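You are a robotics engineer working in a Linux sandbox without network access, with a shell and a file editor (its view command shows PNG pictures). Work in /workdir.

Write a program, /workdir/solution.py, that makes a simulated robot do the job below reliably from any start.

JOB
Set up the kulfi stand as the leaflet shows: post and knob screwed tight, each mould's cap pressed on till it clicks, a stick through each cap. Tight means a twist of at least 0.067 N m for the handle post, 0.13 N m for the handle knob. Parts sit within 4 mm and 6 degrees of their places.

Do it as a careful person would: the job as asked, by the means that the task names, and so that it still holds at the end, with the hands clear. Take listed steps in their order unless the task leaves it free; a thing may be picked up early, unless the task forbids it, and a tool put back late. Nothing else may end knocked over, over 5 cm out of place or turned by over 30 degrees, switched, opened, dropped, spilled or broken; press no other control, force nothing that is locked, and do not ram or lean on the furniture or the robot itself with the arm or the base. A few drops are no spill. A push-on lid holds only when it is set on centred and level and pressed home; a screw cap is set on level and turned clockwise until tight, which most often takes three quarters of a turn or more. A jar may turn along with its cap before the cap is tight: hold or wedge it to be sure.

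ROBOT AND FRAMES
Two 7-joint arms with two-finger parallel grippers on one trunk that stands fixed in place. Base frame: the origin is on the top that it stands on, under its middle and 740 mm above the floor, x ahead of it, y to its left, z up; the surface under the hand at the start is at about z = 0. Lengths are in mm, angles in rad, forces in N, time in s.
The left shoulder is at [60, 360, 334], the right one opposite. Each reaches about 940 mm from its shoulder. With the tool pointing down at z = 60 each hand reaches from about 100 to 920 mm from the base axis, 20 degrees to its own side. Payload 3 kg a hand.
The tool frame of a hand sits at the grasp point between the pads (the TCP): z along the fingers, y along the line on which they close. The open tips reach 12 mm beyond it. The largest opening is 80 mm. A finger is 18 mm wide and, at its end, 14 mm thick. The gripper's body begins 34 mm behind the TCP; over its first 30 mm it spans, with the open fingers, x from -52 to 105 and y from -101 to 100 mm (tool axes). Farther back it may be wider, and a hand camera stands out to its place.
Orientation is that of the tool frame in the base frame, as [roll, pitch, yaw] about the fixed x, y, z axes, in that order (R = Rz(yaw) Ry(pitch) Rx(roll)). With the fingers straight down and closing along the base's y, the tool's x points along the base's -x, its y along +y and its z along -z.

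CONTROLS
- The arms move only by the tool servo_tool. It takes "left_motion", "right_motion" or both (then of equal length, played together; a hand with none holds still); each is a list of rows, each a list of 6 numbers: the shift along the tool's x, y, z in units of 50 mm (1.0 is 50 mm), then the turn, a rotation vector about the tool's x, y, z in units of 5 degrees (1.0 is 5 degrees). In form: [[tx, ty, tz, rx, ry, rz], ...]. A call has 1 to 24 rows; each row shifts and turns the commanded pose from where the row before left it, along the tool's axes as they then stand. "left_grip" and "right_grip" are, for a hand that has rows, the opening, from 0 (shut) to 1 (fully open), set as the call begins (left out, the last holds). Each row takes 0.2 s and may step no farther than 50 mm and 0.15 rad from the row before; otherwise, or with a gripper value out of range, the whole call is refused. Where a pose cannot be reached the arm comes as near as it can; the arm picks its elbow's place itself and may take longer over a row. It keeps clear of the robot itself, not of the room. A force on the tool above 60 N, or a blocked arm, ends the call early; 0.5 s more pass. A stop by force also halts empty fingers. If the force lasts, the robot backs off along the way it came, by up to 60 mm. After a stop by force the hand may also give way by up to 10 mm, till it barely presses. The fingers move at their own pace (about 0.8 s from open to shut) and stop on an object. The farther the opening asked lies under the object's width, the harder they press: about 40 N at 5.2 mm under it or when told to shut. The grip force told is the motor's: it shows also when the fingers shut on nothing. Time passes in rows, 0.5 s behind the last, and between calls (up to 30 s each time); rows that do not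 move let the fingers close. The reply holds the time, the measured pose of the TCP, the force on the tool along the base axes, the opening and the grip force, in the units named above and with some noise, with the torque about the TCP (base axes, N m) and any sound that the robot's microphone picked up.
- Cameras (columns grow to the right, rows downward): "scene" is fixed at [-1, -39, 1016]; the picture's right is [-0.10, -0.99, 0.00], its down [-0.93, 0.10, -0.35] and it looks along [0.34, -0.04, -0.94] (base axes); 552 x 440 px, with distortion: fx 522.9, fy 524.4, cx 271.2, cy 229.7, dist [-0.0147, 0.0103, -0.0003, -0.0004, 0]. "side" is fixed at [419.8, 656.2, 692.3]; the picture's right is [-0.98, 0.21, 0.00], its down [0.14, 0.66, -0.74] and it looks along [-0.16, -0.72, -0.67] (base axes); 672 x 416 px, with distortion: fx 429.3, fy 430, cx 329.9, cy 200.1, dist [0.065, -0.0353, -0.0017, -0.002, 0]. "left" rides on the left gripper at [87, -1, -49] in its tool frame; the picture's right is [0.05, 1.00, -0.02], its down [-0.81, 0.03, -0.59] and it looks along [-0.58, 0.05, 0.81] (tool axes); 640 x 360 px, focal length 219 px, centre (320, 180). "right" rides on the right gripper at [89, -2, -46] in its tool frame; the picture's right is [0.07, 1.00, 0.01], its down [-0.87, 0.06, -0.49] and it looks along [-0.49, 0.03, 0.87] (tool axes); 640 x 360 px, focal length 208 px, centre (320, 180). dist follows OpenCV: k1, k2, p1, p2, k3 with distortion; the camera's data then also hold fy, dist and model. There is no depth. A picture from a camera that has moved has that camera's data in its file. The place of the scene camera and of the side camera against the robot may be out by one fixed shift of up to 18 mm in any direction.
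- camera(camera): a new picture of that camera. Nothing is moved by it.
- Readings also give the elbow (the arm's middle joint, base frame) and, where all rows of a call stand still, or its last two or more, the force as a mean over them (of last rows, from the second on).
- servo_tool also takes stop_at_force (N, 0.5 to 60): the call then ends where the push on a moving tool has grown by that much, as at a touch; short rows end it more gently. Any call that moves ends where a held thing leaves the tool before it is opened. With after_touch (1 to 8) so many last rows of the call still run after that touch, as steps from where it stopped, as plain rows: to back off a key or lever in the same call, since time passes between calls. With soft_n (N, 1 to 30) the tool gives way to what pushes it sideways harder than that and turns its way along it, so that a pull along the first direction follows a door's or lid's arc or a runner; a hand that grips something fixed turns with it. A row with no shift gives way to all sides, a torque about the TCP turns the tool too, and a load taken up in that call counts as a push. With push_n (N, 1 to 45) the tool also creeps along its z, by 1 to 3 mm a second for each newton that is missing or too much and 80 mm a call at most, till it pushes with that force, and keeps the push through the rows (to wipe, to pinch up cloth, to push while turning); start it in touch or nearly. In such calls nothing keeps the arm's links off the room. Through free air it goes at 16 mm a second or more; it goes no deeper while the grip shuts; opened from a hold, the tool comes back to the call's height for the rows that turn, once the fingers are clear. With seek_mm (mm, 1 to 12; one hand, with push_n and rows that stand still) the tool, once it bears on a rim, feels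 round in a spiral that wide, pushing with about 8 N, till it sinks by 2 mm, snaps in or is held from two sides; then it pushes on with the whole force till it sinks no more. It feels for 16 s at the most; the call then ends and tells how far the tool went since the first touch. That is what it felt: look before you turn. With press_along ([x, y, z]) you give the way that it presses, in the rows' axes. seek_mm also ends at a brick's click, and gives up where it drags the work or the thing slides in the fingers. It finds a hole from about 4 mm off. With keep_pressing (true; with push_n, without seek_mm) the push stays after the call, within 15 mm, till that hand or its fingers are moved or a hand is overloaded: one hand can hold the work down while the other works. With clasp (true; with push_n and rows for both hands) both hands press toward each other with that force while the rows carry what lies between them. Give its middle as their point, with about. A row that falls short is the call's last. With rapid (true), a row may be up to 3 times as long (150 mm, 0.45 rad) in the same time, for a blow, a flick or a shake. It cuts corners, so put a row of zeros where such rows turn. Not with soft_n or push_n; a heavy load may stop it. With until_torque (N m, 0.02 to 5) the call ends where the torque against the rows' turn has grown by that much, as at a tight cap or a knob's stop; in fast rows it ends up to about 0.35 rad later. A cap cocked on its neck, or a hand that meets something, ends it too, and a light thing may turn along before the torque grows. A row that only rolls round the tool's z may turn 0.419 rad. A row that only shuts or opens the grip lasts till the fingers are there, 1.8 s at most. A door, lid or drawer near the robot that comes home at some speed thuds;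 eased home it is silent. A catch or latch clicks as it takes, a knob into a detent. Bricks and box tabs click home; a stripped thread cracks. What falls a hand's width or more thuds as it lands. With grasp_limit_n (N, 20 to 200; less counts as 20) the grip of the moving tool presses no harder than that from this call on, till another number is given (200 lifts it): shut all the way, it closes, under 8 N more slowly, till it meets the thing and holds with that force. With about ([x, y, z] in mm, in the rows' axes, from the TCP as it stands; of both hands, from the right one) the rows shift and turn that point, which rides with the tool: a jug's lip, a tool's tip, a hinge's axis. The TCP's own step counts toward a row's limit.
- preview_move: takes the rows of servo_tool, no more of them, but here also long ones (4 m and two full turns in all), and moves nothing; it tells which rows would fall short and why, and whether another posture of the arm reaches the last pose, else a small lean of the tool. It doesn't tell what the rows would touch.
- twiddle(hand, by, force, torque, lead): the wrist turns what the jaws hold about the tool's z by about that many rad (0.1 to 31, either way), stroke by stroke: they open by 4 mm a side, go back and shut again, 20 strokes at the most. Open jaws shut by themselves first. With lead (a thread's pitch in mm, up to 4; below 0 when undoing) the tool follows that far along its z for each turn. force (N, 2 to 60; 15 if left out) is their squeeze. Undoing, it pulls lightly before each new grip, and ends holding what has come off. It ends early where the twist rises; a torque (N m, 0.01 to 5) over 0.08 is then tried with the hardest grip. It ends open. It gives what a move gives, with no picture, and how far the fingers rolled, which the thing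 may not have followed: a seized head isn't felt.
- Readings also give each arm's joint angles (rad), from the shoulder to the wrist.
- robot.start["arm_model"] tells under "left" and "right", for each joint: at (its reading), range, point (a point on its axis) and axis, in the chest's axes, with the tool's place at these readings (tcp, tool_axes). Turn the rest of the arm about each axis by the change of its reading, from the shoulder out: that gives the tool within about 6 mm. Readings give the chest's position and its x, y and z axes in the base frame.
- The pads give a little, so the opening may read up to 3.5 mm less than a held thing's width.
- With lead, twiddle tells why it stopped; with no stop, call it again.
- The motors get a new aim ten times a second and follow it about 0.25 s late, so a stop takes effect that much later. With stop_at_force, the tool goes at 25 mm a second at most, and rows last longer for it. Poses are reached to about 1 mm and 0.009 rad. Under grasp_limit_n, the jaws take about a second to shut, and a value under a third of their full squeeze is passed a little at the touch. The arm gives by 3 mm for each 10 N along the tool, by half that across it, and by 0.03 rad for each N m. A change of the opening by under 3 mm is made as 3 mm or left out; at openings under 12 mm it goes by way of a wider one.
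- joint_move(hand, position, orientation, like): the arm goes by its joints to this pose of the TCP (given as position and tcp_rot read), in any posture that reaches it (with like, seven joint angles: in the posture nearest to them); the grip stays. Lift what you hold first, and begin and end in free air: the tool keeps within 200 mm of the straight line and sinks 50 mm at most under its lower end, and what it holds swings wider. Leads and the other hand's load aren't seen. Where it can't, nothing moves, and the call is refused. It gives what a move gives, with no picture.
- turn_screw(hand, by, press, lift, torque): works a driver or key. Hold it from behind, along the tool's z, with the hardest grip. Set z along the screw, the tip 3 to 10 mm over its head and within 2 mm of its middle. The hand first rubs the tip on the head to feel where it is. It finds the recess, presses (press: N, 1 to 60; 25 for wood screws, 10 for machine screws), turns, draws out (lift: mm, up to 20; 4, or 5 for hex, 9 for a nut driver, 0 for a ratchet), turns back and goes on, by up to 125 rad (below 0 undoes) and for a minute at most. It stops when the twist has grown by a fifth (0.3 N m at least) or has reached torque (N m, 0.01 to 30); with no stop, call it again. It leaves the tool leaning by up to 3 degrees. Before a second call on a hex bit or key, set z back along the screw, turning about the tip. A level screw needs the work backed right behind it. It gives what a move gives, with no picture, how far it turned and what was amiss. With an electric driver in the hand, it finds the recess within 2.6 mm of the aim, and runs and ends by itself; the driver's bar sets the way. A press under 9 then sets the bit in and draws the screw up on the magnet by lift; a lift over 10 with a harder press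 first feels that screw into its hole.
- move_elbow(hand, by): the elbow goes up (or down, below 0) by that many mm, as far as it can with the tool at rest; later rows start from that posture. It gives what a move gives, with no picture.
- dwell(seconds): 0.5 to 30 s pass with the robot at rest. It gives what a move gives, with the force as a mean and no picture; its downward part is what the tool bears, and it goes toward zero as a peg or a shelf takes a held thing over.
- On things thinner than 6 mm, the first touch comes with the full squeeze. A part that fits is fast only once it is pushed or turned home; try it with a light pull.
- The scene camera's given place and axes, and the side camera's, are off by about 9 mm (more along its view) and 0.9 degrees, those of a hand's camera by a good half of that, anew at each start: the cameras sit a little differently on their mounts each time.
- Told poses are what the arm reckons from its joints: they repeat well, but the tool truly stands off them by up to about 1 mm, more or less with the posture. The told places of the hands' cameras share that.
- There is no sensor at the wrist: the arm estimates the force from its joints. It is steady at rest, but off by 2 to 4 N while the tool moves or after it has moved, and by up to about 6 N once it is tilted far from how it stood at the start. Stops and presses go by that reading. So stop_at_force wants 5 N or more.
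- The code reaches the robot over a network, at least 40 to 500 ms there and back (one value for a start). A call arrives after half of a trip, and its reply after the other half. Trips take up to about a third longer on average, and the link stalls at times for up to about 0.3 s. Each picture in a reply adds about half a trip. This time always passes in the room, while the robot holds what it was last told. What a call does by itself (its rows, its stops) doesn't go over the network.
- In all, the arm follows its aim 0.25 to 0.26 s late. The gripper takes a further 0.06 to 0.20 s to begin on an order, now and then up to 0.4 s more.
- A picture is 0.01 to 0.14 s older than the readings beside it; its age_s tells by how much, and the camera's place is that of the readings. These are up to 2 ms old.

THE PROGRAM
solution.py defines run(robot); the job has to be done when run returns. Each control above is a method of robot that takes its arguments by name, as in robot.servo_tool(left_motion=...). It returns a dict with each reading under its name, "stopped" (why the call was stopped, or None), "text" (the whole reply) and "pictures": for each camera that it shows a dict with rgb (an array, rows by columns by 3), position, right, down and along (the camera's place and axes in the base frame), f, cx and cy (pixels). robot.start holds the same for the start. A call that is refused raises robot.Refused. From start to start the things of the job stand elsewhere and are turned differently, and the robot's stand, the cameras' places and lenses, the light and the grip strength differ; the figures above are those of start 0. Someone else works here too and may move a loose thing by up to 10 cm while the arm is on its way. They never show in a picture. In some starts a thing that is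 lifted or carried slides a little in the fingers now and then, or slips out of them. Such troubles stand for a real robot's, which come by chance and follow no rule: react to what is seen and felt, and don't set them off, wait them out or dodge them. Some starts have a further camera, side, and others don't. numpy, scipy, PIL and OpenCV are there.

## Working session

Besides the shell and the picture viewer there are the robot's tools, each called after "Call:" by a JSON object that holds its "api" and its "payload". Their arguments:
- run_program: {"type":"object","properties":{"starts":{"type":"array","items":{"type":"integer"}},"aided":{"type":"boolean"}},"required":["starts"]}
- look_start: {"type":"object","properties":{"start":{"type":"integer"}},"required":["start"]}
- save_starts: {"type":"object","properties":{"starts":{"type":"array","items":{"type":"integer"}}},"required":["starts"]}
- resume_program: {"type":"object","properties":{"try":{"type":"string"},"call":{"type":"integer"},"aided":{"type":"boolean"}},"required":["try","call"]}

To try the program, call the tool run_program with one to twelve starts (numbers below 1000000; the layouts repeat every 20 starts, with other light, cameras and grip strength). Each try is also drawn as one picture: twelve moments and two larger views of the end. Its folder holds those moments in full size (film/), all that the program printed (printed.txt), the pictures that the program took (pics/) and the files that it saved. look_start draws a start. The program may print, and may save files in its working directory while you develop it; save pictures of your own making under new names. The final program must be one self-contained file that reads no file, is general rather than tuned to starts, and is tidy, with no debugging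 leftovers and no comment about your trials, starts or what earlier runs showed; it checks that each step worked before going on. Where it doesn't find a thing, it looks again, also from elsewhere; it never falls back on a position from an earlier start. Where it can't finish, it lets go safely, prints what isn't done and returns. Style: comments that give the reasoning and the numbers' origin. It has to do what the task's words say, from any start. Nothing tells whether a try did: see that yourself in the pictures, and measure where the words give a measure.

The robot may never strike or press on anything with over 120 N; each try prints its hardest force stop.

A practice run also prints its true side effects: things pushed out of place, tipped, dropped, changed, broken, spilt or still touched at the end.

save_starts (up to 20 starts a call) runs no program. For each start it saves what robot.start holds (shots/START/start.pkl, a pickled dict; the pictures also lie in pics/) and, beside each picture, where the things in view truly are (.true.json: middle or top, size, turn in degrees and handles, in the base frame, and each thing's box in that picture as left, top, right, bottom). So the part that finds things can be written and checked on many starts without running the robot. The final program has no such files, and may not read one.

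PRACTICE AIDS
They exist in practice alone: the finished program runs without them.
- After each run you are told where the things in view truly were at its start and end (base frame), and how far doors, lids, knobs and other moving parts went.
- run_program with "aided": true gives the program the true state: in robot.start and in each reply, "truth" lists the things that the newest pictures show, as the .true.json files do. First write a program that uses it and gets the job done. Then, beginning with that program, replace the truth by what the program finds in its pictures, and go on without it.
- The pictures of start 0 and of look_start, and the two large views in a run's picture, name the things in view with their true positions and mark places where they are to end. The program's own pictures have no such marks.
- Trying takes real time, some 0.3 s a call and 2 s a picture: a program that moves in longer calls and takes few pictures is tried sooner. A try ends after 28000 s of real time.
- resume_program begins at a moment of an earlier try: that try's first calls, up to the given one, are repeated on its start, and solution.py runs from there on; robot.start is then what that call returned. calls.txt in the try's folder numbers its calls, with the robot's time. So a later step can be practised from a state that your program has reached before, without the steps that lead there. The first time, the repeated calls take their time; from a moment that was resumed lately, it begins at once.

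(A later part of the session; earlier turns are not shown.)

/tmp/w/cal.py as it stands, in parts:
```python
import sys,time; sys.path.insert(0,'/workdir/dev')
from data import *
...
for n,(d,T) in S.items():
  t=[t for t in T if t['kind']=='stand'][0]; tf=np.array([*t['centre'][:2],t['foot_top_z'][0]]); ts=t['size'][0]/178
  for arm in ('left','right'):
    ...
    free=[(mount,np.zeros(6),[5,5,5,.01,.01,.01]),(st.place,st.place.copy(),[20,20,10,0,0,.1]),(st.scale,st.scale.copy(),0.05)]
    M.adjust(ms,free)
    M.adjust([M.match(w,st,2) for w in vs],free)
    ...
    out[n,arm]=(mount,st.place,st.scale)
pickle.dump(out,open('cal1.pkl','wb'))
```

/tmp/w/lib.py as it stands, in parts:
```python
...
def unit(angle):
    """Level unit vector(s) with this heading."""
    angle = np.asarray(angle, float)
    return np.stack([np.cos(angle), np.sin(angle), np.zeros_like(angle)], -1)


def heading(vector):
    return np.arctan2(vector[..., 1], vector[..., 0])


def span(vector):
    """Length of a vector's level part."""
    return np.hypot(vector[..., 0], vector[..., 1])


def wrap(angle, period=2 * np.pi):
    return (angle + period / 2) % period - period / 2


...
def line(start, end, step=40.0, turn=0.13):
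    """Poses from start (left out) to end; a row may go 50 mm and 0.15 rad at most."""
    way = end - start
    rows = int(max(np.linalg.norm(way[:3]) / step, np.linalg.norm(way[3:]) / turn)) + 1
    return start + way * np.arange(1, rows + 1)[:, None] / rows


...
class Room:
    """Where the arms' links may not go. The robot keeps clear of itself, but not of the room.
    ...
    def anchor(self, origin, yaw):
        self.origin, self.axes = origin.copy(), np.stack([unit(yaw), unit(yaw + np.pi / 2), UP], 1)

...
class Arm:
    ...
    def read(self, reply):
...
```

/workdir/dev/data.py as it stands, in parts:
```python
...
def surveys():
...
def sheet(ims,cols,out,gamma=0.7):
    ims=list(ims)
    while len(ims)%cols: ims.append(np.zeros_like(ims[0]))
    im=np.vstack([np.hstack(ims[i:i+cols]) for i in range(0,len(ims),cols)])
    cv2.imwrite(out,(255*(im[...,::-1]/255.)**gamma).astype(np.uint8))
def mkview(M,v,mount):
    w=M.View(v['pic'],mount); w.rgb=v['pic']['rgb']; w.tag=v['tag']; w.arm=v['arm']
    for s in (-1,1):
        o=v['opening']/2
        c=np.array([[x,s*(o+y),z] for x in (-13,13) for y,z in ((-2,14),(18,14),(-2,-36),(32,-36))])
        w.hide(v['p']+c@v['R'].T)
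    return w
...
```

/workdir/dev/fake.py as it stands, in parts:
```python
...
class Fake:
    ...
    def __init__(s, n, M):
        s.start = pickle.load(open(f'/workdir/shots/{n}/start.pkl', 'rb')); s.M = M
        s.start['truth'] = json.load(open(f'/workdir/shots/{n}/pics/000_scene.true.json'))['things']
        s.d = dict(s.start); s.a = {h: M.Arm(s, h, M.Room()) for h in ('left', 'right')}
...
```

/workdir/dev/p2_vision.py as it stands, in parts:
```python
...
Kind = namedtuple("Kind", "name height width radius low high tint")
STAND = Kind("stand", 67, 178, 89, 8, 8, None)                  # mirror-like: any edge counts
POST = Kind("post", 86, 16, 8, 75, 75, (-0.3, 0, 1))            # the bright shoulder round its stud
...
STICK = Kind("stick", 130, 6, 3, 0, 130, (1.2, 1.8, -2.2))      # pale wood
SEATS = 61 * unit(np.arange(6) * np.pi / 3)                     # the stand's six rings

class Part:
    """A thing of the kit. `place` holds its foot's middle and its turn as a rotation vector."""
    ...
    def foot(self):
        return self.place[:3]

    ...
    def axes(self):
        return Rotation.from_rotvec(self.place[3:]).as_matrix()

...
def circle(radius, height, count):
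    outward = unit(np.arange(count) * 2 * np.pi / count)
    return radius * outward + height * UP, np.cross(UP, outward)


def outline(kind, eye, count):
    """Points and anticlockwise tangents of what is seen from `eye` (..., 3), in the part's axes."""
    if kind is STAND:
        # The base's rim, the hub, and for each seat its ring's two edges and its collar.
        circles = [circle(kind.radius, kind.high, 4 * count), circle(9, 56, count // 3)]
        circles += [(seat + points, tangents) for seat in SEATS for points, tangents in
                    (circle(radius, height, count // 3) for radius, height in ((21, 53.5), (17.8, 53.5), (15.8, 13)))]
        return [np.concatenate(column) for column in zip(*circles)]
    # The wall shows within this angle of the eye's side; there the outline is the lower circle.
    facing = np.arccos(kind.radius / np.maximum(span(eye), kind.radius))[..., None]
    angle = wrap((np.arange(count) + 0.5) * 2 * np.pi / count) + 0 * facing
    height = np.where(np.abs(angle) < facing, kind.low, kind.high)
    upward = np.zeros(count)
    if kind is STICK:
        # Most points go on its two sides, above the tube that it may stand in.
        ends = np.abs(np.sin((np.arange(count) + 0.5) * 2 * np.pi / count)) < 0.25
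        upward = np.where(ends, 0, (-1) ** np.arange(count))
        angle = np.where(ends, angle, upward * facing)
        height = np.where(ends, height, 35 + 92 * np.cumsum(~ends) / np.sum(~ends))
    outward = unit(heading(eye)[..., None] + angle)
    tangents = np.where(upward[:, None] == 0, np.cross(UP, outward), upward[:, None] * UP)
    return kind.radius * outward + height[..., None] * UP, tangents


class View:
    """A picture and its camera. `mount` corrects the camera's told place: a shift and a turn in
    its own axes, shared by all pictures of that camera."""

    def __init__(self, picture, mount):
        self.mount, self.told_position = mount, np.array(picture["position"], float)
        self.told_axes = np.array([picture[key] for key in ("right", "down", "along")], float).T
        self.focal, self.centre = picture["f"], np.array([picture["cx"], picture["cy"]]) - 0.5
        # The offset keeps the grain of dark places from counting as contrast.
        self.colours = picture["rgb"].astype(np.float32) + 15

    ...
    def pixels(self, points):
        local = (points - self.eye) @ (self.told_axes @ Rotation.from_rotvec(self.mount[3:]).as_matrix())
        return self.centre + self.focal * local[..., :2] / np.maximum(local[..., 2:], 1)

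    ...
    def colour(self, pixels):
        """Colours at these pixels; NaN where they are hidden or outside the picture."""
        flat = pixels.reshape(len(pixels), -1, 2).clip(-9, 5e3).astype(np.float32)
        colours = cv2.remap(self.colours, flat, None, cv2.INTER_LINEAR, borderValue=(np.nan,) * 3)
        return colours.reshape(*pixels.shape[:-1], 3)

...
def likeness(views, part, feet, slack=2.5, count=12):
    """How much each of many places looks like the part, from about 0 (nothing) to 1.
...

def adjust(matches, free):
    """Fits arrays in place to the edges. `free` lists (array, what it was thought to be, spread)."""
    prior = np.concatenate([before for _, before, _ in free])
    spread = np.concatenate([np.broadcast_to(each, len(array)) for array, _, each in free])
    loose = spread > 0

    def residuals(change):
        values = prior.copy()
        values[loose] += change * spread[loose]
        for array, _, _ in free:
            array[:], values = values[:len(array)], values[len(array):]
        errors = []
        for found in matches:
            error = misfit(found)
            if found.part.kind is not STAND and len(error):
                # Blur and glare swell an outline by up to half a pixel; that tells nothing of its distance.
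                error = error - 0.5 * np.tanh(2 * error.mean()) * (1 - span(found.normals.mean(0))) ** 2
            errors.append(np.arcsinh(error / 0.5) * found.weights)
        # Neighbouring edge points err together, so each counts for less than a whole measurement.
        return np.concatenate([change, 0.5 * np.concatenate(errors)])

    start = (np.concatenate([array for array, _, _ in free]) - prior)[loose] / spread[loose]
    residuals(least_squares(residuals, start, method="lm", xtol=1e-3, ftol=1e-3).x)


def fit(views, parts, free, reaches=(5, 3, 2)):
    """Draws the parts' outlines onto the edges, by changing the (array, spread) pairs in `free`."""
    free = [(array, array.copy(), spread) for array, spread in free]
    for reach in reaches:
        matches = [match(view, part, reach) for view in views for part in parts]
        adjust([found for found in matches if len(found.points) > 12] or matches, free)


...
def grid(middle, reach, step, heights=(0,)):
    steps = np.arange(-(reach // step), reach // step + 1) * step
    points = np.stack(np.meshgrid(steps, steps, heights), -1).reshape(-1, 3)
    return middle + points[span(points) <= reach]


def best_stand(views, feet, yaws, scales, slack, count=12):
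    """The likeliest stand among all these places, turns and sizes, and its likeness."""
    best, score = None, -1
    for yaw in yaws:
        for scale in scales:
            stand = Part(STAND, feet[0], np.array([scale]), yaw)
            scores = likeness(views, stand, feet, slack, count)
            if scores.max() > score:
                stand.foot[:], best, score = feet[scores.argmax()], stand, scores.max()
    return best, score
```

```bash
cd /workdir; python3 - <<'E'
s=open('dev/p2_vision.py').read()
s=s.replace('def adjust(matches, free):','def adjust(matches, free, tolerance=0.5):').replace('np.arcsinh(error / 0.5)','np.arcsinh(error / tolerance)').replace('xtol=1e-3, ftol=1e-3','xtol=1e-4, ftol=1e-4')
s+='''

def spot(views, kind, scale, feet, least, most=10):
    """Parts of this kind at the places that look like one, the likeliest first, with their likeness."""
    scores = likeness(views, Part(kind, feet[0], scale), feet)
    found = []
    while len(found) < most and scores.max() > 0.6 * least:
        part = Part(kind, feet[scores.argmax()], scale)
        scores[span(feet - part.foot) < max(12, 0.8 * kind.width)] = -1
        fit(views, [part], [(part.place, [3, 3, 4, 0, 0, 0])], (3, 2))
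        found.append((likeness(views, part, part.foot[None], 1.5, 24)[0], part))
    return sorted([each for each in found if each[0] > least], key=lambda each: -each[0])
'''
open('dev/p2_vision.py','w').write(s)
E
dev/build; cd /tmp/w; sed -i 's/    M.adjust(ms,free)/    M.adjust(ms,free,3)/' cal.py; python3 cal.py | sed 's/  */ /g' | cut -d']' -f2,3 | cut -d'[' -f2 | tr '\n' ';'; cat > det.py <<'E'
import sys,time; sys.path.insert(0,'/workdir/dev')
from data import *
import lib as M
np.set_printoptions(precision=2,suppress=True,linewidth=200)
S=surveys(); cal=pickle.load(open('cal1.pkl','rb'))
kinds=[getattr(M,k.upper()) for k in sys.argv[1:]]
for kind in kinds:
  for n,(d,T) in S.items():
    arm='left' if kind in (M.POST,M.KNOB,M.MOULD) else 'right'
    mount,place,sc=cal[n,arm]; t=[t for t in T if t['kind']=='stand'][0]
    room=M.Room(); room.anchor(place[:3],np.radians(t['yaw']+90))
    vs=[mkview(M,v,mount) for v in d if v['arm']==arm and v['tag'] in('board',)]
    t0=time.time()
    feet=M.grid(room.place(0,250 if arm=='left' else -280),360,3 if kind is not M.STICK else 2.5,(0,8) if kind is not M.STICK else (6,))
    f=M.spot(vs,kind,sc,feet,0.15)
    tr=np.array([[*u['centre'][:2],u['foot_top_z'][0]] for u in T if u['kind']==kind.name])
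    good=[(s,p) for s,p in f if M.span(tr-p.foot).min()<5] if kind is not M.CAP else f[:6]
    bad=[(round(float(s),2),((p.foot-room.origin)@room.axes).round().astype(int).tolist()) for s,p in f if not any(p is q for _,q in good)]
    err=np.array([p.foot-tr[M.span(tr-p.foot).argmin()] for s,p in good if M.span(tr-p.foot).min()<5]+[[0,0,0]])
    print(kind.name,n,np.array([s for s,p in good]),'err',np.abs(err).max(0),'false',bad[:2],round(time.time()-t0,1),flush=True)
E
python3 det.py post knob mould cap stick| sed 's/  */ /g'
```

```text
-0.78 -0.19 -0.32] 1.002 0.6 ;-0.53 -0.14 -6.33] 1.072 -0.4 ; 0.29 -0.4 -2.04] 1.011 -0.3 ;-0.44 -0.8 -2.81] 1.007 -0.8 ; 0.16 0.21 -2.05] 1.012 0.9 ;0.19 0.19 0.59] 0.957 -0.1 ;-0.31 1.03 -1.19] 1.002 0.5 ;-0.33 0.94 -1.07] 1.002 0.5 ;-0.1 -0.52 -1.28] 1.009 0.2 ; 0.29 0.07 -1.59] 1.002 -0.1 ;-0.13 -0.13 -1.73] 1.005 -0.2 ; 0.07 -0.49 -1.02] 1.0 -0.1 ;-0.1 0.01 -0.98] 0.996 0.7 ;-0.23 -0.07 -3.79] 1.004 -0.6 ;-0.48 0.81 -2.85] 1.024 1.0 ; 0.33 0.29 -1.47] 1.009 0.1 ; 0.05 0.66 -1.53] 1.005 0.2 ;-0.38 0.53 -2.48] 1.003 -0.4 ;-1.03 0.46 -1.05] 1.001 -0.4 ;-1.55 -0.17 -3.06] 1.007 -0.8 ; 0.76 -0.12 -0.2 ] 0.999 -0.4 ; 1.18 -0.06 -1.15] 1.009 -0.8 ; 0.62 0.41 -2.78] 1.023 -0.0 ; 0.21 0.46 -0.66] 0.999 -0.4 ;post 20 [0.75] err [0.12 0.29 1.22] false [(0.39, [249, 290, 1]), (0.37, [249, 217, 0])] 0.7
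post 21 [0.6] err [0.41 0.5 0.6 ] false [(0.32, [44, 505, 10]), (0.31, [248, 313, -4])] 0.8
post 22 [0.79] err [0.25 0.48 0.88] false [(0.37, [246, 191, 4]), (0.37, [268, 216, 11])] 0.6
post 24 [0.82] err [0.02 0.7 0.91] false [(0.35, [252, 204, 0]), (0.28, [247, 228, -1])] 0.6
post 25 [0.69] err [0.18 0.06 0.36] false [(0.45, [261, 221, 1]), (0.39, [257, 326, -1])] 0.7
post 26 [] err [0 0 0] false [(0.52, [-25, 85, 10]), (0.48, [22, 322, 0])] 0.2
post 27 [0.66] err [0.47 0.55 1.01] false [(0.38, [226, 309, -1]), (0.35, [237, 209, 1])] 0.7
post 28 [0.66] err [0.51 0.75 0.28] false [(0.36, [246, 303, -1]), (0.29, [254, 204, 2])] 0.6
post 30 [0.79] err [0.34 0.16 0.67] false [(0.39, [265, 95, 9]), (0.37, [246, 324, -1])] 0.6
post 31 [0.74] err [0.51 0.01 0.41] false [(0.41, [242, 205, -2]), (0.31, [242, 78, -1])] 0.8
post 32 [0.74] err [0.37 0.48 1.69] false [(0.39, [249, 278, -5]), (0.39, [266, 105, 9])] 0.7
post 35 [0.89] err [0.16 1.1 2.55] false [(0.48, [241, 138, 7]), (0.48, [281, 123, 1])] 0.2
knob 20 [0.59] err [0.76 0.01 0.83] false [(0.29, [-134, 312, -3]), (0.26, [239, 32, 10])] 0.8
knob 21 [0.62] err [0.46 0.7 0.04] false [(0.34, [-173, 338, -3]), (0.31, [308, 311, 1])] 0.8
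knob 22 [0.7] err [0.9 0.79 2.1 ] false [(0.28, [136, 394, 14]), (0.27, [-138, 294, -1])] 0.7
knob 24 [0.53] err [0.64 0.8 0.22] false [(0.28, [-139, 330, 0]), (0.25, [134, 361, 6])] 0.7
knob 25 [0.81] err [0.39 0.04 0.74] false [(0.27, [326, 111, 0]), (0.27, [1, 368, 8])] 0.8
knob 26 [] err [0 0 0] false [(0.8, [10, 261, -5]), (0.55, [175, 110, 8])] 0.2
knob 27 [0.66] err [0.36 1.28 0.93] false [(0.28, [233, 8, 9]), (0.24, [12, 156, 3])] 0.7
knob 28 [0.73] err [0.79 1.96 0.31] false [(0.34, [-41, 431, 1]), (0.32, [-65, 431, 1])] 0.6
knob 30 [0.75] err [0.35 0.06 0.02] false [(0.3, [308, 87, 0]), (0.25, [24, 361, 5])] 0.7
knob 31 [0.7] err [0.84 0.83 0.79] false [(0.44, [109, 355, 17]), (0.35, [235, 41, 10])] 0.8
knob 32 [0.78] err [0.09 0.59 0.91] false [(0.27, [140, 366, 10]), (0.25, [294, 188, -2])] 0.8
knob 35 [0.67] err [1.75 1.93 2.03] false [(0.47, [143, 360, -1]), (0.4, [179, 155, 7])] 0.2
mould 20 [0.81 0.8 0.79 0.7 0.68 0.66] err [3.54 2.45 2.49] false [(0.31, [216, 64, 1]), (0.27, [-257, 86, 2])] 0.6
mould 21 [0.87 0.82 0.82 0.77 0.61 0.46] err [ 3.73 2.69 10.08] false [(0.29, [243, 309, -1]), (0.27, [288, 269, 9])] 0.7
mould 22 [0.84 0.83 0.81 0.81 0.8 0.78] err [1.11 1.36 1.58] false [(0.26, [241, 374, -1]), (0.24, [221, 142, -3])] 0.6
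mould 24 [0.97 0.96 0.96 0.94 0.92 0.8 ] err [0.77 1.16 1.11] false [(0.26, [238, 142, 0]), (0.23, [42, 355, 1])] 0.6
mould 25 [0.97 0.95 0.94 0.94 0.94 0.83] err [1.57 0.9 1.17] false [(0.28, [-275, 114, -1]), (0.24, [257, 343, -1])] 0.6
mould 26 [0.99 0.99 0.99 0.97 0.95 0.76] err [1.15 2.67 6.49] false [(0.37, [29, 322, 1]), (0.28, [217, 314, 7])] 0.2
mould 27 [0.92 0.81 0.74 0.73 0.64 0.53] err [3.2 1.8 2.52] false [(0.29, [219, 308, 9]), (0.27, [273, 285, 2])] 0.6
mould 28 [0.83 0.83 0.74 0.54 0.5 ] err [2.06 3.08 1.12] false [(0.33, [236, 290, -1]), (0.26, [-155, 182, 7])] 0.5
mould 30 [0.95 0.93 0.93 0.9 0.88 0.59] err [2.18 1.29 2.52] false [(0.22, [254, 107, 2]), (0.19, [-259, 3, 9])] 0.6
mould 31 [0.98 0.96 0.95 0.93 0.91 0.44] err [0.96 1.63 2.68] false [(0.33, [244, 113, 2]), (0.23, [109, 247, 0])] 0.7
mould 32 [0.99 0.98 0.98 0.98 0.98 0.61] err [0.98 1.1 1.61] false [(0.3, [259, 96, -1]), (0.28, [281, 245, 9])] 0.6
mould 35 [0.98 0.93 0.83] err [3.48 4.64 8.47] false [(0.98, [143, 171, 1]), (0.98, [63, 147, 1])] 0.2
cap 20 [0.85 0.81 0.72 0.71 0.49 0.4 ] err [0 0 0] false [(0.31, [285, -500, 9]), (0.21, [266, -439, 5])] 0.7
cap 21 [0.98 0.98 0.97 0.97 0.93 0.75] err [0.04 0.39 1.35] false [(0.19, [321, -415, 8]), (0.17, [296, -478, -1])] 0.8
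cap 22 [0.92 0.89 0.89 0.87 0.76 0.64] err [0.3 0.94 8.78] false [(0.45, [314, -400, 11]), (0.26, [283, -476, 0])] 0.8
cap 24 [0.97 0.96 0.91 0.9 0.65 0.64] err [0.37 0.74 1.27] false [(0.33, [328, -400, 10]), (0.26, [294, -477, 9])] 0.8
cap 25 [0.98 0.97 0.96 0.94 0.85 0.79] err [0.44 0.03 0.34] false [(0.22, [290, -483, 6]), (0.2, [261, -434, 6])] 0.8
cap 26 [0.98 0.97 0.97 0.84 0.82 0.77] err [0.23 1.83 0.3 ] false [(0.29, [280, -485, 10]), (0.21, [317, -412, 9])] 0.8
cap 27 [0.98 0.98 0.97 0.96 0.74 0.64] err [0.85 1. 2.56] false [(0.23, [300, -481, 6]), (0.22, [327, -392, 6])] 0.8
cap 28 [0.98 0.96 0.96 0.95 0.79 0.64] err [0.37 0.31 1.06] false [(0.24, [325, -431, 9]), (0.21, [287, -473, 9])] 0.8
cap 30 [0.98 0.96 0.95 0.79 0.76 0.76] err [0.27 0.24 4.46] false [(0.26, [328, -404, 7]), (0.23, [292, -451, 9])] 0.8
cap 31 [0.99 0.99 0.98 0.98 0.94 0.39] err [0.69 0.39 0.43] false [(0.22, [53, 76, 8]), (0.15, [307, -398, 7])] 0.7
cap 32 [0.99 0.98 0.96 0.92 0.83 0.51] err [0.93 0.86 0.33] false [(0.29, [289, -453, 9]), (0.22, [316, -411, 11])] 0.7
cap 35 [0.97 0.97 0.97 0.96 0.55 0.49] err [0.43 0.39 0.8 ] false [(0.25, [321, -434, 8]), (0.19, [250, -410, -1])] 0.8
stick 20 [0.7 0.68 0.62 0.55 0.54 0.54] err [2.74 1.72 8.88] false [(0.45, [182, -334, 5]), (0.41, [162, -160, 6])] 0.4
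stick 21 [0.66 0.64 0.64 0.61 0.59 0.46] err [1.92 1.39 5.96] false [(0.41, [134, -370, 7]), (0.27, [133, -230, 6])] 0.4
stick 22 [0.6 0.51 0.48 0.48 0.46 0.44] err [2.88 1.94 5.48] false [(0.3, [131, -306, 6]), (0.22, [123, -254, 7])] 0.4
stick 24 [0.62 0.62 0.54 0.54 0.52 0.52] err [0.74 1.87 4.64] false [(0.28, [174, -147, 5]), (0.27, [173, -194, 5])] 0.4
stick 25 [0.73 0.72 0.71 0.7 0.68 0.61] err [0.94 1.31 3.04] false [(0.38, [167, -177, 5]), (0.33, [130, -289, 6])] 0.4
stick 26 [0.77 0.74 0.72 0.71 0.69 0.66] err [1.59 0.85 4.51] false [(0.36, [131, -171, 4]), (0.31, [145, -344, 6])] 0.5
stick 27 [0.73 0.69 0.68 0.66 0.57 0.55] err [2.63 2.11 5.59] false [(0.32, [120, -248, 6]), (0.3, [128, -266, 7])] 0.5
stick 28 [0.89 0.86 0.84 0.83 0.83 0.82] err [0.32 1.44 2.49] false [(0.38, [132, -230, 7]), (0.34, [132, -266, 7])] 0.4
stick 30 [0.82 0.75 0.75 0.75 0.74 0.73 0.35] err [2.43 3.7 4.83] false [(0.33, [123, -244, 6]), (0.32, [123, -208, 6])] 0.4
stick 31 [0.81 0.8 0.79 0.78 0.75 0.75] err [2.79 0.83 2.34] false [(0.29, [189, -331, 6]), (0.29, [180, -165, 7])] 0.4
stick 32 [0.56 0.54 0.5 0.47 0.45 0.41] err [1.48 1.42 4.15] false [(0.29, [151, -304, 5]), (0.28, [157, -244, 6])] 0.4
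stick 35 [0.77 0.74 0.74 0.7 0.69 0.65] err [1.02 1.05 3.56] false [(0.33, [151, -266, 7]), (0.29, [125, -267, 5])] 0.5
```

```bash
cd /workdir; sed -i 's/np.array(\[scale\]), yaw)/np.array([scale], float), yaw)/' dev/p2_vision.py; dev/build; cd /tmp/w; python3 cal.py >/dev/null; cat > cal2.py <<'E'
import sys,time; sys.path.insert(0,'/workdir/dev')
from data import *
import lib as M
np.set_printoptions(precision=1,suppress=True,linewidth=200)
S=surveys(); cal=pickle.load(open('cal1.pkl','rb')); ref=pickle.load(open('/workdir/dev/ref.pkl','rb')); out={}
def toolerr(v,m,mr,pt):
    # where a point of the tool frame is thought to be
    R=M.Rotation.from_rotvec; A=np.array([v['pic'][k] for k in('right','down','along')]).T
    X=(v['p']+v['R']@pt-v['pic']['position'])@A
    Y=R(m[3:]).apply(R(mr[3:]).inv().apply(X-mr[:3]))+m[:3]
    return v['R'].T@A@(Y-X)
for n,(d,T) in S.items():
  t=[t for t in T if t['kind']=='stand'][0]; tf=np.array([*t['centre'][:2],t['foot_top_z'][0]]); ts=(t['size'][0]+[u for u in T if u['kind']=='stick'][0]['size'][2])/308
  for arm in ('left','right'):
    mount,place,sc=cal[n,arm]; t0=time.time()
    st=M.Part(M.STAND,place[:3],sc,place[5])
    room=M.Room(); room.anchor(place[:3],np.radians(t['yaw']+90))
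    raw=[v for v in d if v['arm']==arm and v['tag'] in('board','stand')]; vs=[mkview(M,v,mount) for v in raw]
    feet=M.grid(room.place(0,200 if arm=='left' else -200),450,3.5,(0,8)); feet=feet[((feet-room.origin)@room.axes)[:,0]<210]
    ps=[p for k in (M.MOULD,M.CAP) for s,p in M.spot(vs,k,sc,feet,0.5,7)]
    fp=[(p.place,[5,5,5,*[0.05*(p.kind is M.CAP)]*2,0]) for p in ps]
    M.fit(vs,ps,[(mount,[5,5,5,.01,.01,.01])]+fp,(3,2,2))
    sv=[w for w in vs if w.tag=='stand']
    M.fit(sv,[st],[(st.place,[5,5,5,0,0,.05]),(sc,0.03)],(2,2,2))
    errs={}
    for k in ('mould','cap'):
        tr=np.array([[*u['centre'][:2],u['foot_top_z'][0]] for u in T if u['kind']==k])
        e=[p.foot-tr[M.span(tr-p.foot).argmin()] for p in ps if M.span(tr-p.foot).min()<8]
        errs[k]=np.mean(e,0) if e else None
    print(n,arm[0],len(ps),'stand',st.foot-tf,round(sc[0]/ts,3),round(np.degrees(M.wrap(st.place[5]-np.radians(t['yaw']),np.pi/3)),1),errs['mould' if arm=='left' else 'cap'],'tcp',toolerr(raw[0],mount,ref[n,arm],[0,0,0]),toolerr(raw[0],mount,ref[n,arm],[0,0,120]),round(time.time()-t0),flush=True)
    out[n,arm]=(mount,st.place,sc)
pickle.dump(out,open('cal2.pkl','wb'))
E
python3 cal2.py | sed 's/  */ /g'
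```

```text
20 l 8 stand [-0.9 -0.2 -0.8] 1.004 -0.1 [-0.4 0.1 -0.6] tcp [-0.1 0.1 0.5] [0. 0.1 0.5] 3
20 r 9 stand [-0.6 0.1 -1.7] 1.009 -0.2 [-0.9 -0.3 0.7] tcp [ 0. 0. -0.2] [ 0.1 -0.1 -0.2] 3
21 l 9 stand [ 0.3 -0.4 -1.9] 1.01 -0.1 [ 0.5 0.4 -0.8] tcp [ 0.1 0.2 -0.4] [ 0.2 0.1 -0.4] 3
21 r 10 stand [-0.6 -0.8 -2.7] 1.008 -0.3 [-0.7 -0.7 -0.3] tcp [-0.1 0.1 1.4] [-0.2 0.1 1.4] 3
22 l 7 stand [ 0.2 0.2 -1.6] 1.007 0.4 [-0. -0.4 -0. ] tcp [ 0. -0.2 -0.8] [ 0.2 -0.1 -0.8] 2
22 r 9 stand [ 0.2 0.2 -2. ] 1.003 0.2 [-0. -0.1 -0.2] tcp [ 6.1 2.4 -6. ] [ 6.5 3.7 -6. ] 3
24 l 7 stand [-0.3 1. -1.3] 1.004 0.4 [-0. 0.5 -0.6] tcp [-0.2 0.3 -0.1] [-0. 0.3 -0.1] 2
24 r 9 stand [-0.3 1. -1. ] 1.001 0.3 [ 0.2 0.2 -0.8] tcp [-0.1 0.1 -0.1] [ 0.1 0.2 -0.1] 3
25 l 8 stand [-0.2 -0.3 -1.8] 1.007 -0.2 [-0.2 -0.2 -0.4] tcp [-0.2 -0.2 -0.3] [ 0.1 -0.1 -0.3] 3
25 r 9 stand [ 0.3 0.1 -1.8] 1.007 -0.1 [ 0.6 0.2 -0. ] tcp [-0.7 0.4 -0.5] [-0.5 0.3 -0.5] 3
26 l 5 stand [-0.2 -0.1 -1.8] 1.006 -0.2 [-0.3 -0. -1.1] tcp [0.2 0.1 0.6] [0. 0.1 0.6] 1
26 r 9 stand [-0.1 -0.5 -1.6] 1.006 -0.2 [ 0.2 -0.7 0.1] tcp [-0.3 0.2 0.7] [-0.2 0.2 0.7] 3
27 l 7 stand [-0.2 0.1 -1.2] 0.999 0.0 [-0.6 -0.2 -0.9] tcp [-0.7 -0.1 0.6] [-0.3 -0.2 0.6] 3
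27 r 9 stand [-0.2 0.1 -2.2] 1.008 -0.2 [-0.6 -1.2 0.6] tcp [ 0.3 0.1 -0. ] [ 0.3 0.1 -0. ] 3
28 l 6 stand [-0.5 0.8 -2.3] 1.007 0.3 [-0.4 0.8 -2.2] tcp [-0.2 -0. 0.1] [ 0. -0. 0.1] 2
28 r 10 stand [ 0.3 0.3 -1.7] 1.007 0.2 [-0.1 0.1 0. ] tcp [ 0.4 -0.1 -0.1] [ 0.2 -0.1 -0.1] 3
30 l 8 stand [ 0. 0.7 -1.7] 1.005 0.0 [-0.4 0.6 -0.6] tcp [0.2 0.2 0.2] [0.2 0.2 0.2] 3
30 r 10 stand [-0.4 0.6 -2.5] 1.006 -0.1 [0.8 0.2 6. ] tcp [-0.4 -0.4 0.6] [-0.2 -0.3 0.6] 4
31 l 8 stand [-1.1 0.4 -1.2] 1.003 -0.5 [-0.7 0.5 -0.1] tcp [ 0.3 -0. 0.9] [0.2 0. 0.9] 3
31 r 9 stand [-1.6 -0.1 -2.7] 1.006 -0.5 [-0.8 -0. 0. ] tcp [-0.5 0.1 1.8] [-0.6 0.1 1.8] 3
32 l 8 stand [ 0.7 -0.1 -0.8] 1.005 -0.5 [0.5 0.4 0.3] tcp [ 0. 0.2 -1.2] [ 0.6 0.2 -1.2] 3
32 r 10 stand [ 1.2 -0. -1. ] 1.006 -0.6 [ 1. 0.5 -0.4] tcp [ 0.6 -0.1 -1. ] [ 0.5 -0.1 -1. ] 3
35 l 6 stand [ 0.5 0.3 -1.2] 1.005 -0.1 [ 0.1 0.4 -0.4] tcp [0.1 0.1 0.2] [0. 0.1 0.2] 2
35 r 9 stand [-0. 0.3 -1.5] 1.005 -0.1 [ 0.8 -0. 0.2] tcp [ 0.2 -0.1 -0.7] [ 0.2 -0.1 -0.7] 4
```

```bash
cd /workdir; python3 - <<'E'
s=open('dev/p2_vision.py').read()
s=s.replace('178, 89, 8, 8, None)                  #','178, 89.5, 6.5, 6.5, None)            #').replace('SEATS = 61 * unit(np.arange(6) * np.pi / 3)                     #','SEATS = 61.3 * unit(np.arange(6) * np.pi / 3)                   #')
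s=s.replace('circle(9, 56,','circle(9, 55,').replace('((21, 53.5), (17.8, 53.5), (15.8, 13))','((21.1, 52.3), (17.9, 52.3), (15.9, 11.5))')
s+='''

def counter_heading(view):
    """The way that most straight edges run, within 45 degrees of straight ahead."""
    grey = cv2.normalize(np.sqrt(view.colours.mean(2)), None, 0, 255, cv2.NORM_MINMAX, cv2.CV_8U)
    ends = cv2.createLineSegmentDetector().detect(grey)[0].reshape(-1, 2, 2)
    rays = np.concatenate([(ends - view.centre) / view.focal, np.ones((len(ends), 2, 1))], 2) @ view.told_axes.T
    level = rays / -rays[..., 2:]
    yaws = np.radians(np.arange(-45, 45))
    off = wrap(heading(level[:, 1] - level[:, 0]) - yaws[:, None], np.pi / 2)
    return yaws[np.argmax(np.exp(-(off / 0.04) ** 2) @ span(ends[:, 1] - ends[:, 0]) ** 1.5)]
'''
open('dev/p2_vision.py','w').write(s)
E
dev/build; cd /tmp/w; cat > t2.py <<'E'
import sys,time; sys.path.insert(0,'/workdir/dev')
from data import *
import lib as M
ims=[]
for n in list(range(21))+[26,35,46,55]:
    p=pickle.load(open(f'/workdir/shots/{n}/start.pkl','rb'))['pictures']['scene']
    t=[t for t in json.load(open(f'/workdir/shots/{n}/pics/000_scene.true.json'))['things'] if t['name'].endswith('stand')][0]
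    w=M.View(p,np.zeros(6)); y=M.counter_heading(w); print(n,round(np.degrees(y)),t['yaw']+90,end='; ')
    if n<20:
        s,sc=M.best_stand([w],M.grid(np.array([*t['centre'][:2],-5.]),40,3),np.arange(6)*np.pi/18,(0.95,1,1.05),3)
        room=M.Room(); room.anchor(s.foot,y)
        u,v=np.meshgrid(np.arange(480,-320,-3.5),np.arange(560,-720,-3.5),indexing='ij')
        im=np.nan_to_num(w.colour(w.pixels(room.origin+np.stack([u,v,0*u],-1)@room.axes.T))-15).clip(0,255).astype(np.uint8)
        P=lambda u,v:(int((560-v)/3.5),int((480-u)/3.5))
        cv2.line(im,P(380,560),P(380,-625),(255,0,0),1); cv2.line(im,P(-320,-625),P(380,-625),(255,0,0),1); cv2.line(im,P(200,400),P(200,-50),(255,255,0),1)
        cv2.circle(im,P(270,-460),int(95/3.5),(0,255,255),1)
        cv2.putText(im,str(n),(5,220),0,0.6,(255,255,0),2); ims.append(im)
sheet(ims,5,'/workdir/v/m1.png')
E
python3 t2.py
```

```text
0 0 4.0; 1 0 0.0; 2 5 4.0; 3 -5 -6.0; 4 1 2.0; 5 0 0.0; 6 10 9.0; 7 3 2.0; 8 14 14.0; 9 -3 -7.0; 10 -2 -2.0; 11 -4 -6.0; 12 11 11.0; 13 -3 -3.0; 14 8 10.0; 15 31 31.0; 16 1 2.0; 17 2 3.0; 18 -1 -7.0; 19 -3 -4.0; 20 -1 4.0; 26 11 9.0; 35 32 31.0; 46 9 9.0; 55 31 31.0; 
```

View /workdir/v/m1.png

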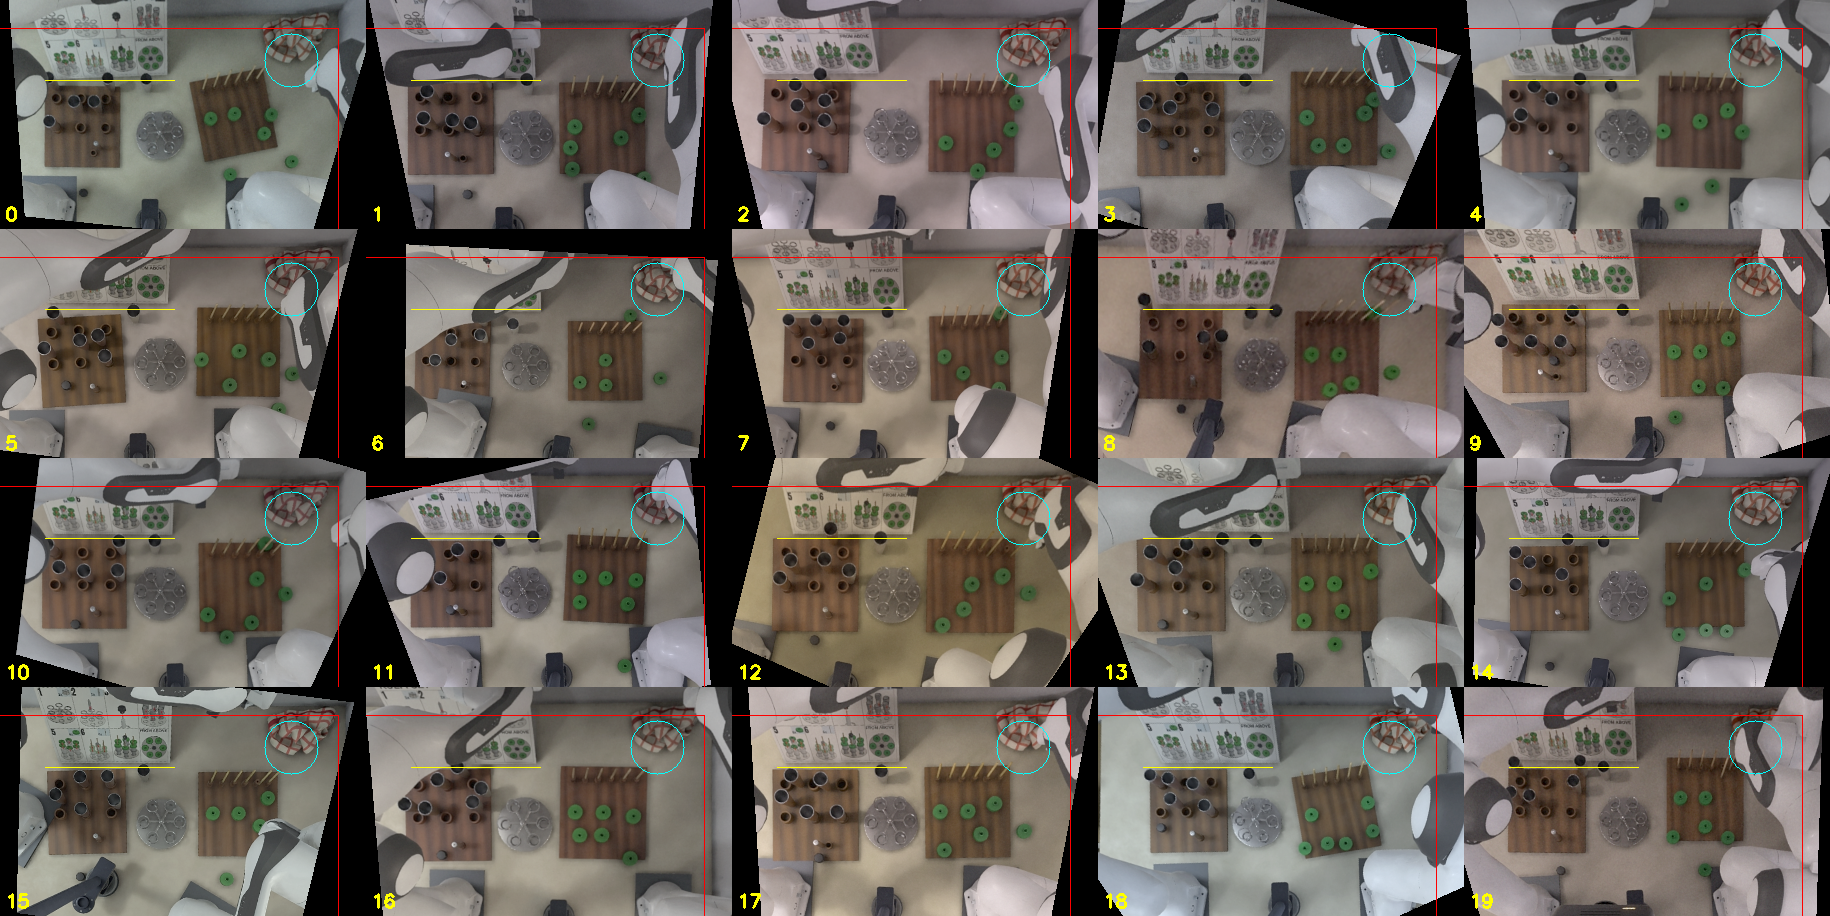

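```bash
cd /workdir; python3 - <<'E'
s=open('dev/p2_vision.py').read()
s=s[:s.index('def counter_heading')]+'''def counter_heading(views):
    """The way that most level edges run (walls, leaflet, boards), within 45 degrees of straight ahead."""
    yaws, votes = np.radians(np.arange(-45, 45)), 0
    for view in views:
        grey = np.sqrt(np.nan_to_num(view.colours).mean(2))
        grey = cv2.normalize(grey, None, 0, 255, cv2.NORM_MINMAX, cv2.CV_8U)
        ends = cv2.createLineSegmentDetector().detect(grey)[0].reshape(-1, 2, 2)
        rays = np.dstack([(ends - view.centre) / view.focal, np.ones((len(ends), 2))]) @ view.told_axes.T
        level = rays / -rays[..., 2:]
        off = wrap(heading(level[:, 1] - level[:, 0]) - yaws[:, None], np.pi / 2)
        votes += np.exp(-(off / 0.04) ** 2) @ span(ends[:, 1] - ends[:, 0]) ** 1.5
    return yaws[np.argmax(votes)]
'''
open('dev/p2_vision.py','w').write(s)
E
dev/build; cd /tmp/w; cat > t2.py <<'E'
import sys,time; sys.path.insert(0,'/workdir/dev')
from data import *
import lib as M
for n in list(range(21))+[26,35,46,55]:
    P=pickle.load(open(f'/workdir/shots/{n}/start.pkl','rb'))['pictures']
    t=[t for t in json.load(open(f'/workdir/shots/{n}/pics/000_scene.true.json'))['things'] if t['name'].endswith('stand')][0]
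    y=M.counter_heading([M.View(P[c],np.zeros(6)) for c in ('scene','left','right')]); print(n,round(np.degrees(y)-t['yaw']-90),end='; ')
E
python3 t2.py; ls /workdir/runs/0[12]*start3/pics | grep -c png; for d in /workdir/runs/0*; do echo -n "$(basename $d):$(ls $d/pics | grep -c png) "; done
```

```text
0 -1; 1 0; 2 0; 3 0; 4 -1; 5 -1; 6 1; 7 2; 8 0; 9 5; 10 1; 11 2; 12 0; 13 0; 14 -2; 15 0; 16 -1; 17 0; 18 5; 19 0; 20 -2; 26 2; 35 0; 46 0; 55 0; 183
002_start0:19 003_start0:15 005_start3:10 006_start3:13 007_start3:12 008_start3:24 009_start3:15 010_start3:32 011_start3:28 012_start3:24 013_start3:18 014_start3:13 015_start3:12 016_start3:1 017_start3:1 018_start3:4 019_start3:4 020_start3:3 021_start3:4 022_start3:4 023_start3:9 024_start3:9 025_start3:10 026_start3:7 027_start26:28 027_start35:28 028_start20:30 028_start21:30 028_start22:30 028_start24:30 028_start25:30 028_start27:30 028_start28:28 028_start30:30 028_start31:30 028_start32:30 
```

```bash
cd /workdir; for n in 015 016 017 018 019 021 022 023 024 025 026; do d=$(ls -d runs/${n}_*); echo "== $d $(grep -c . $d/log.txt) $(grep -o 'def screw\|until_torque\|snap\b' $d/solution.py | sort | uniq -c | tr -s ' \n' ' ')"; done; grep -l "until_torque" runs/*/solution.py | tail -3
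```

```text
== runs/015_start3 19  4 snap 
== runs/016_start3 2  2 snap 
== runs/017_start3 4  2 snap 
== runs/018_start3 55  1 snap 
== runs/019_start3 40  1 snap 
== runs/021_start3 7  1 snap 
== runs/022_start3 17  1 snap 
== runs/023_start3 34  5 snap 
== runs/024_start3 37  5 snap 
== runs/025_start3 41  5 snap 
== runs/026_start3 13  3 snap 
runs/028_start30/solution.py
runs/028_start31/solution.py
runs/028_start32/solution.py
```

```bash
cd /workdir; for n in 011 013; do d=$(ls -d runs/${n}_*); echo "== $d"; sed -n '/^def run/,$p' $d/solution.py | cut -c1-220; cat $d/log.txt $d/printed.txt 2>/dev/null | sed 's/  */ /g' | cut -c1-170 | tail -14; done; for n in 009 012 023 024 025; do ls runs/${n}_*/pics/*.png | xargs -n1 basename | tr '\n' ' '; echo; done
```

```text
== runs/011_start3
def run(robot):
    L, R = Arm(robot, 'left'), Arm(robot, 'right')
    L.cmd[:] = [285, -160, 111, L.cmd[3], 0, 0]
    L.by(dz=6.3); L.stay(grip=80); L.by(dz=60, still=2); show('up', L)
    for x, y in [(-56, 0), (-46, 0), (-36, 0), (-30, 0), (-24, 0), (-18, 0), (-46, 40), (-46, -40), (-36, 40), (-36, -40), (-28, 80), (-28, -80), (0, 0), (24, 0), (34, 0), (50, 0), (70, 0), (85, 0), (100, 0), (112, 0), (
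        d = L.snap(); t = (truth(d, 'post') or truth(robot.camera(camera='scene'), 'stand'))[0]; S = np.array(t['centre'][:2]); top = 146
        yaw = -1.2 if x >= 0 else -3.14
        p = S - (down(yaw) @ [x, y, 0])[:2]
        L.go([*p, 175], yaw, still=1)
        d = L.go([*p, 80], step=10, stop_at_force=6)
        log(x, y, 'contact at', round(top - L.p[2], 1) if d['stopped'] else 'none up to 66', L.F, S, np.round(L.d['left_joint angles'], 1))
        L.go([*p, 175])
24 0 contact at 49.1 [-0.8 1.6 -0.3] [ 284. -161.] [ 0.7 0.5 0.4 2.1 -0.4 0.6 0.2]
34 0 contact at none up to 66 [-1.9 0.4 0.5] [ 284. -161.] [ 0.8 0.6 0.4 2. -0.4 0.6 0.2]
50 0 contact at none up to 66 [-1.3 0.3 1. ] [ 284. -161.] [ 0.8 0.6 0.4 1.9 -0.4 0.7 0.2]
70 0 contact at none up to 66 [ 0.2 0.2 -0.2] [ 284. -161.] [ 0.8 0.7 0.4 1.9 -0.4 0.7 0.2]
85 0 contact at 55.5 [-1. 0.9 -1.8] [ 284. -161.] [ 0.8 0.7 0.4 1.8 -0.4 0.7 0.2]
100 0 contact at 54.4 [-1.1 0. -0.8] [ 284. -161.] [ 0.8 0.7 0.4 1.7 -0.4 0.8 0.2]
112 0 contact at none up to 66 [-1.7 -0.8 -0.7] [ 284. -161.] [ 0.8 0.8 0.4 1.7 -0.4 0.8 0.2]
85 22 contact at none up to 66 [-1.5 -0.9 -1. ] [ 284. -161.] [ 0.8 0.7 0.4 1.8 -0.4 0.7 0.2]
85 -22 contact at none up to 66 [-0.5 -0.1 -0.7] [ 284. -161.] [ 0.8 0.7 0.4 1.8 -0.4 0.7 0.2]
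0 66 contact at 27.0 [-2.7 -0.1 -0.9] [ 284. -161.] [ 0.8 0.4 0.5 2.1 -0.3 0.6 0.3]
0 76 contact at 35.1 [-0.9 0.2 0.4] [ 284. -160.] [ 0.8 0.5 0.5 2.1 -0.3 0.6 0.3]
0 90 contact at 35.2 [-0.9 1.6 2.1] [ 284. -160.] [ 0.8 0.5 0.5 2.1 -0.3 0.6 0.4]
0 100 contact at 42.5 [-0.7 -0.2 -0.8] [ 284. -160.] [ 0.9 0.5 0.5 2.1 -0.4 0.6 0.4]
0 108 contact at none up to 66 [-0.5 -0.7 -0.7] [ 284. -160.] [ 0.9 0.5 0.4 2.1 -0.4 0.6 0.4]
== runs/013_start3
def run(robot):
    L, R = Arm(robot, 'left'), Arm(robot, 'right')
    S = np.array([283.2, -160.2]); az = L.az(S)
    def yaws():
        d = robot.camera(camera='left'); return [t['yaw'] for n in ('stand', 'post', 'knob') for t in truth(d, n)], [t['centre'] for t in truth(d, 'stand')], [t['foot_top_z'] for t in truth(d, 'knob')]
    fine(L, [*S, 156], az + 1.3)
    L.stay(grip=0); L.by(dz=-9, step=3, still=2); show('press', L)
    L.by(dyaw=-4.4, turn=0.07, until_torque=0.3); show('turn', L); log(yaws())
    L.stay(3); show('rest', L)
    L.by(dz=-12, step=3, still=2); show('press', L)
    for i in range(6):
        L.by(dyaw=-0.03, turn=0.025, still=2); show('t', L); log('     ', yaws())
    L.by(dz=12, step=5); L.stay(grip=46); L.by(dz=60, still=1); L.sync(); show('end', L); log(yaws())
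    st = truth(L.snap(), 'stand')[0]; S = np.array(st['centre'][:2])
    ring = [S + 64.8 * np.array([np.cos(a), np.sin(a)]) for a in np.radians(st['yaw'] + 60 * np.arange(6))]
    for m, k in (((366, -22, 93), 0), ((451, -133, 84), 1)):
        L.go([m[0], m[1], 220], -0.3, grip=62); L.sync(); fine(L, [m[0], m[1], m[2] + 30]); L.snap()
        L.go([m[0], m[1], m[2] - 4], step=15, still=1); show('at', L)
        L.stay(grip=0); show('grip', L); L.by(dz=130); L.sync()
        ya = np.radians(st['yaw'] + 60 * k)
        L.go([*ring[k], 220], ya); L.sync(); fine(L, [*ring[k], 165]); tr(robot, ['mould'], 'left', ring[k])
        L.go([*ring[k], 75], step=10, stop_at_force=6); show('in', L); tr(robot, ['mould', 'stand'], 'left', ring[k])
        L.stay(grip=52); L.by(dz=60, step=20); tr(robot, ['mould', 'stand'], 'left', ring[k]); L.by(dz=80); L.sync()
    L.go([400, 300, 280], 0)
 TRUTH kulfi mould [277.0, -194.0, 180.0] yaw 176.0 tilt 120 [134.0, 227.0] 
 466.7 in [ 270. -224.1 153.7] [-102.1 -0.1 0.1] e [0. 0. 0.] 0.0 F [-1.4 -1.6 0.6] T [ 0.25 -0.17 0.02] op 43.2 29.1 stopped in row 2 (left hand): the force on the tool 
 TRUTH kulfi stand [269.0, -173.0, 30.0] yaw -103.0 tilt 0 [-6.0, 66.0] 
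 TRUTH kulfi mould [275.0, -198.0, 176.0] yaw 178.0 tilt 133 [125.0, 226.0] 
 TRUTH kulfi stand [269.0, -173.0, 30.0] yaw -103.0 tilt 0 [-6.0, 66.0] 
 TRUTH kulfi mould [316.0, -311.0, 21.0] yaw -112.0 tilt 82 [-14.0, 55.0] 
 478.8 at [ 450.8 -132.7 79.9] [-17.7 0.3 0. ] e [-0.2 0.3 -0.1] -0.1 F [-1.5 -0.2 0.6] T [-0.02 -0.12 0.03] op 62.1 0.0 
 480.4 grip [ 450.7 -132.8 80. ] [-17.7 0.2 0. ] e [-0.3 0.2 0. ] -0.1 F [-1.6 -0.2 0.6] T [-0.02 -0.13 0.03] op 43.2 31.6 
 TRUTH kulfi mould [331.0, -206.0, 125.0] yaw -174.0 tilt 0 [79.0, 170.0] 
 488.6 in [ 332. -206.2 135.1] [-42.1 0.4 0. ] e [0. 0. 0.] 0.0 F [-0.6 0.6 0.5] T [-0.06 0.03 0.11] op 42.9 31.9 stopped in row 4 (left hand): the force on the tool chan
 TRUTH kulfi stand [269.0, -173.0, 30.0] yaw -103.0 tilt 0 [-6.0, 66.0] 
 TRUTH kulfi mould [331.0, -206.0, 95.0] yaw -176.0 tilt 1 [49.0, 141.0] 
 TRUTH kulfi stand [269.0, -173.0, 30.0] yaw -103.0 tilt 0 [-6.0, 66.0] 
 TRUTH kulfi mould [331.0, -205.0, 95.0] yaw -176.0 tilt 0 [50.0, 140.0] 
196_left.png 203_left.png 205_left.png 207_left.png 212_left.png 214_left.png 219_left.png 227_left.png 234_left.png 242_left.png 250_left.png 258_left.png 266_left.png 273_left.png 284_left.png 
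197_left.png 203_left.png 206_left.png 208_left.png 212_left.png 214_left.png 219_left.png 224_left.png 231_left.png 239_left.png 247_left.png 255_left.png 262_left.png 270_left.png 278_left.png 289_left.png 291_left.png 293_left.png 295_left.png 297_left.png 299_left.png 301_left.png 303_left.png 307_left.png 
395_right.png 401_right.png 407_right.png 410_right.png 419_right.png 422_right.png 447_right.png 452_right.png 454_right.png 
403_right.png 408_right.png 414_right.png 416_right.png 426_right.png 431_right.png 457_right.png 461_right.png 463_right.png 
465_right.png 469_right.png 472_right.png 476_right.png 478_right.png 485_right.png 494_right.png 513_right.png 517_right.png 519_right.png 
```

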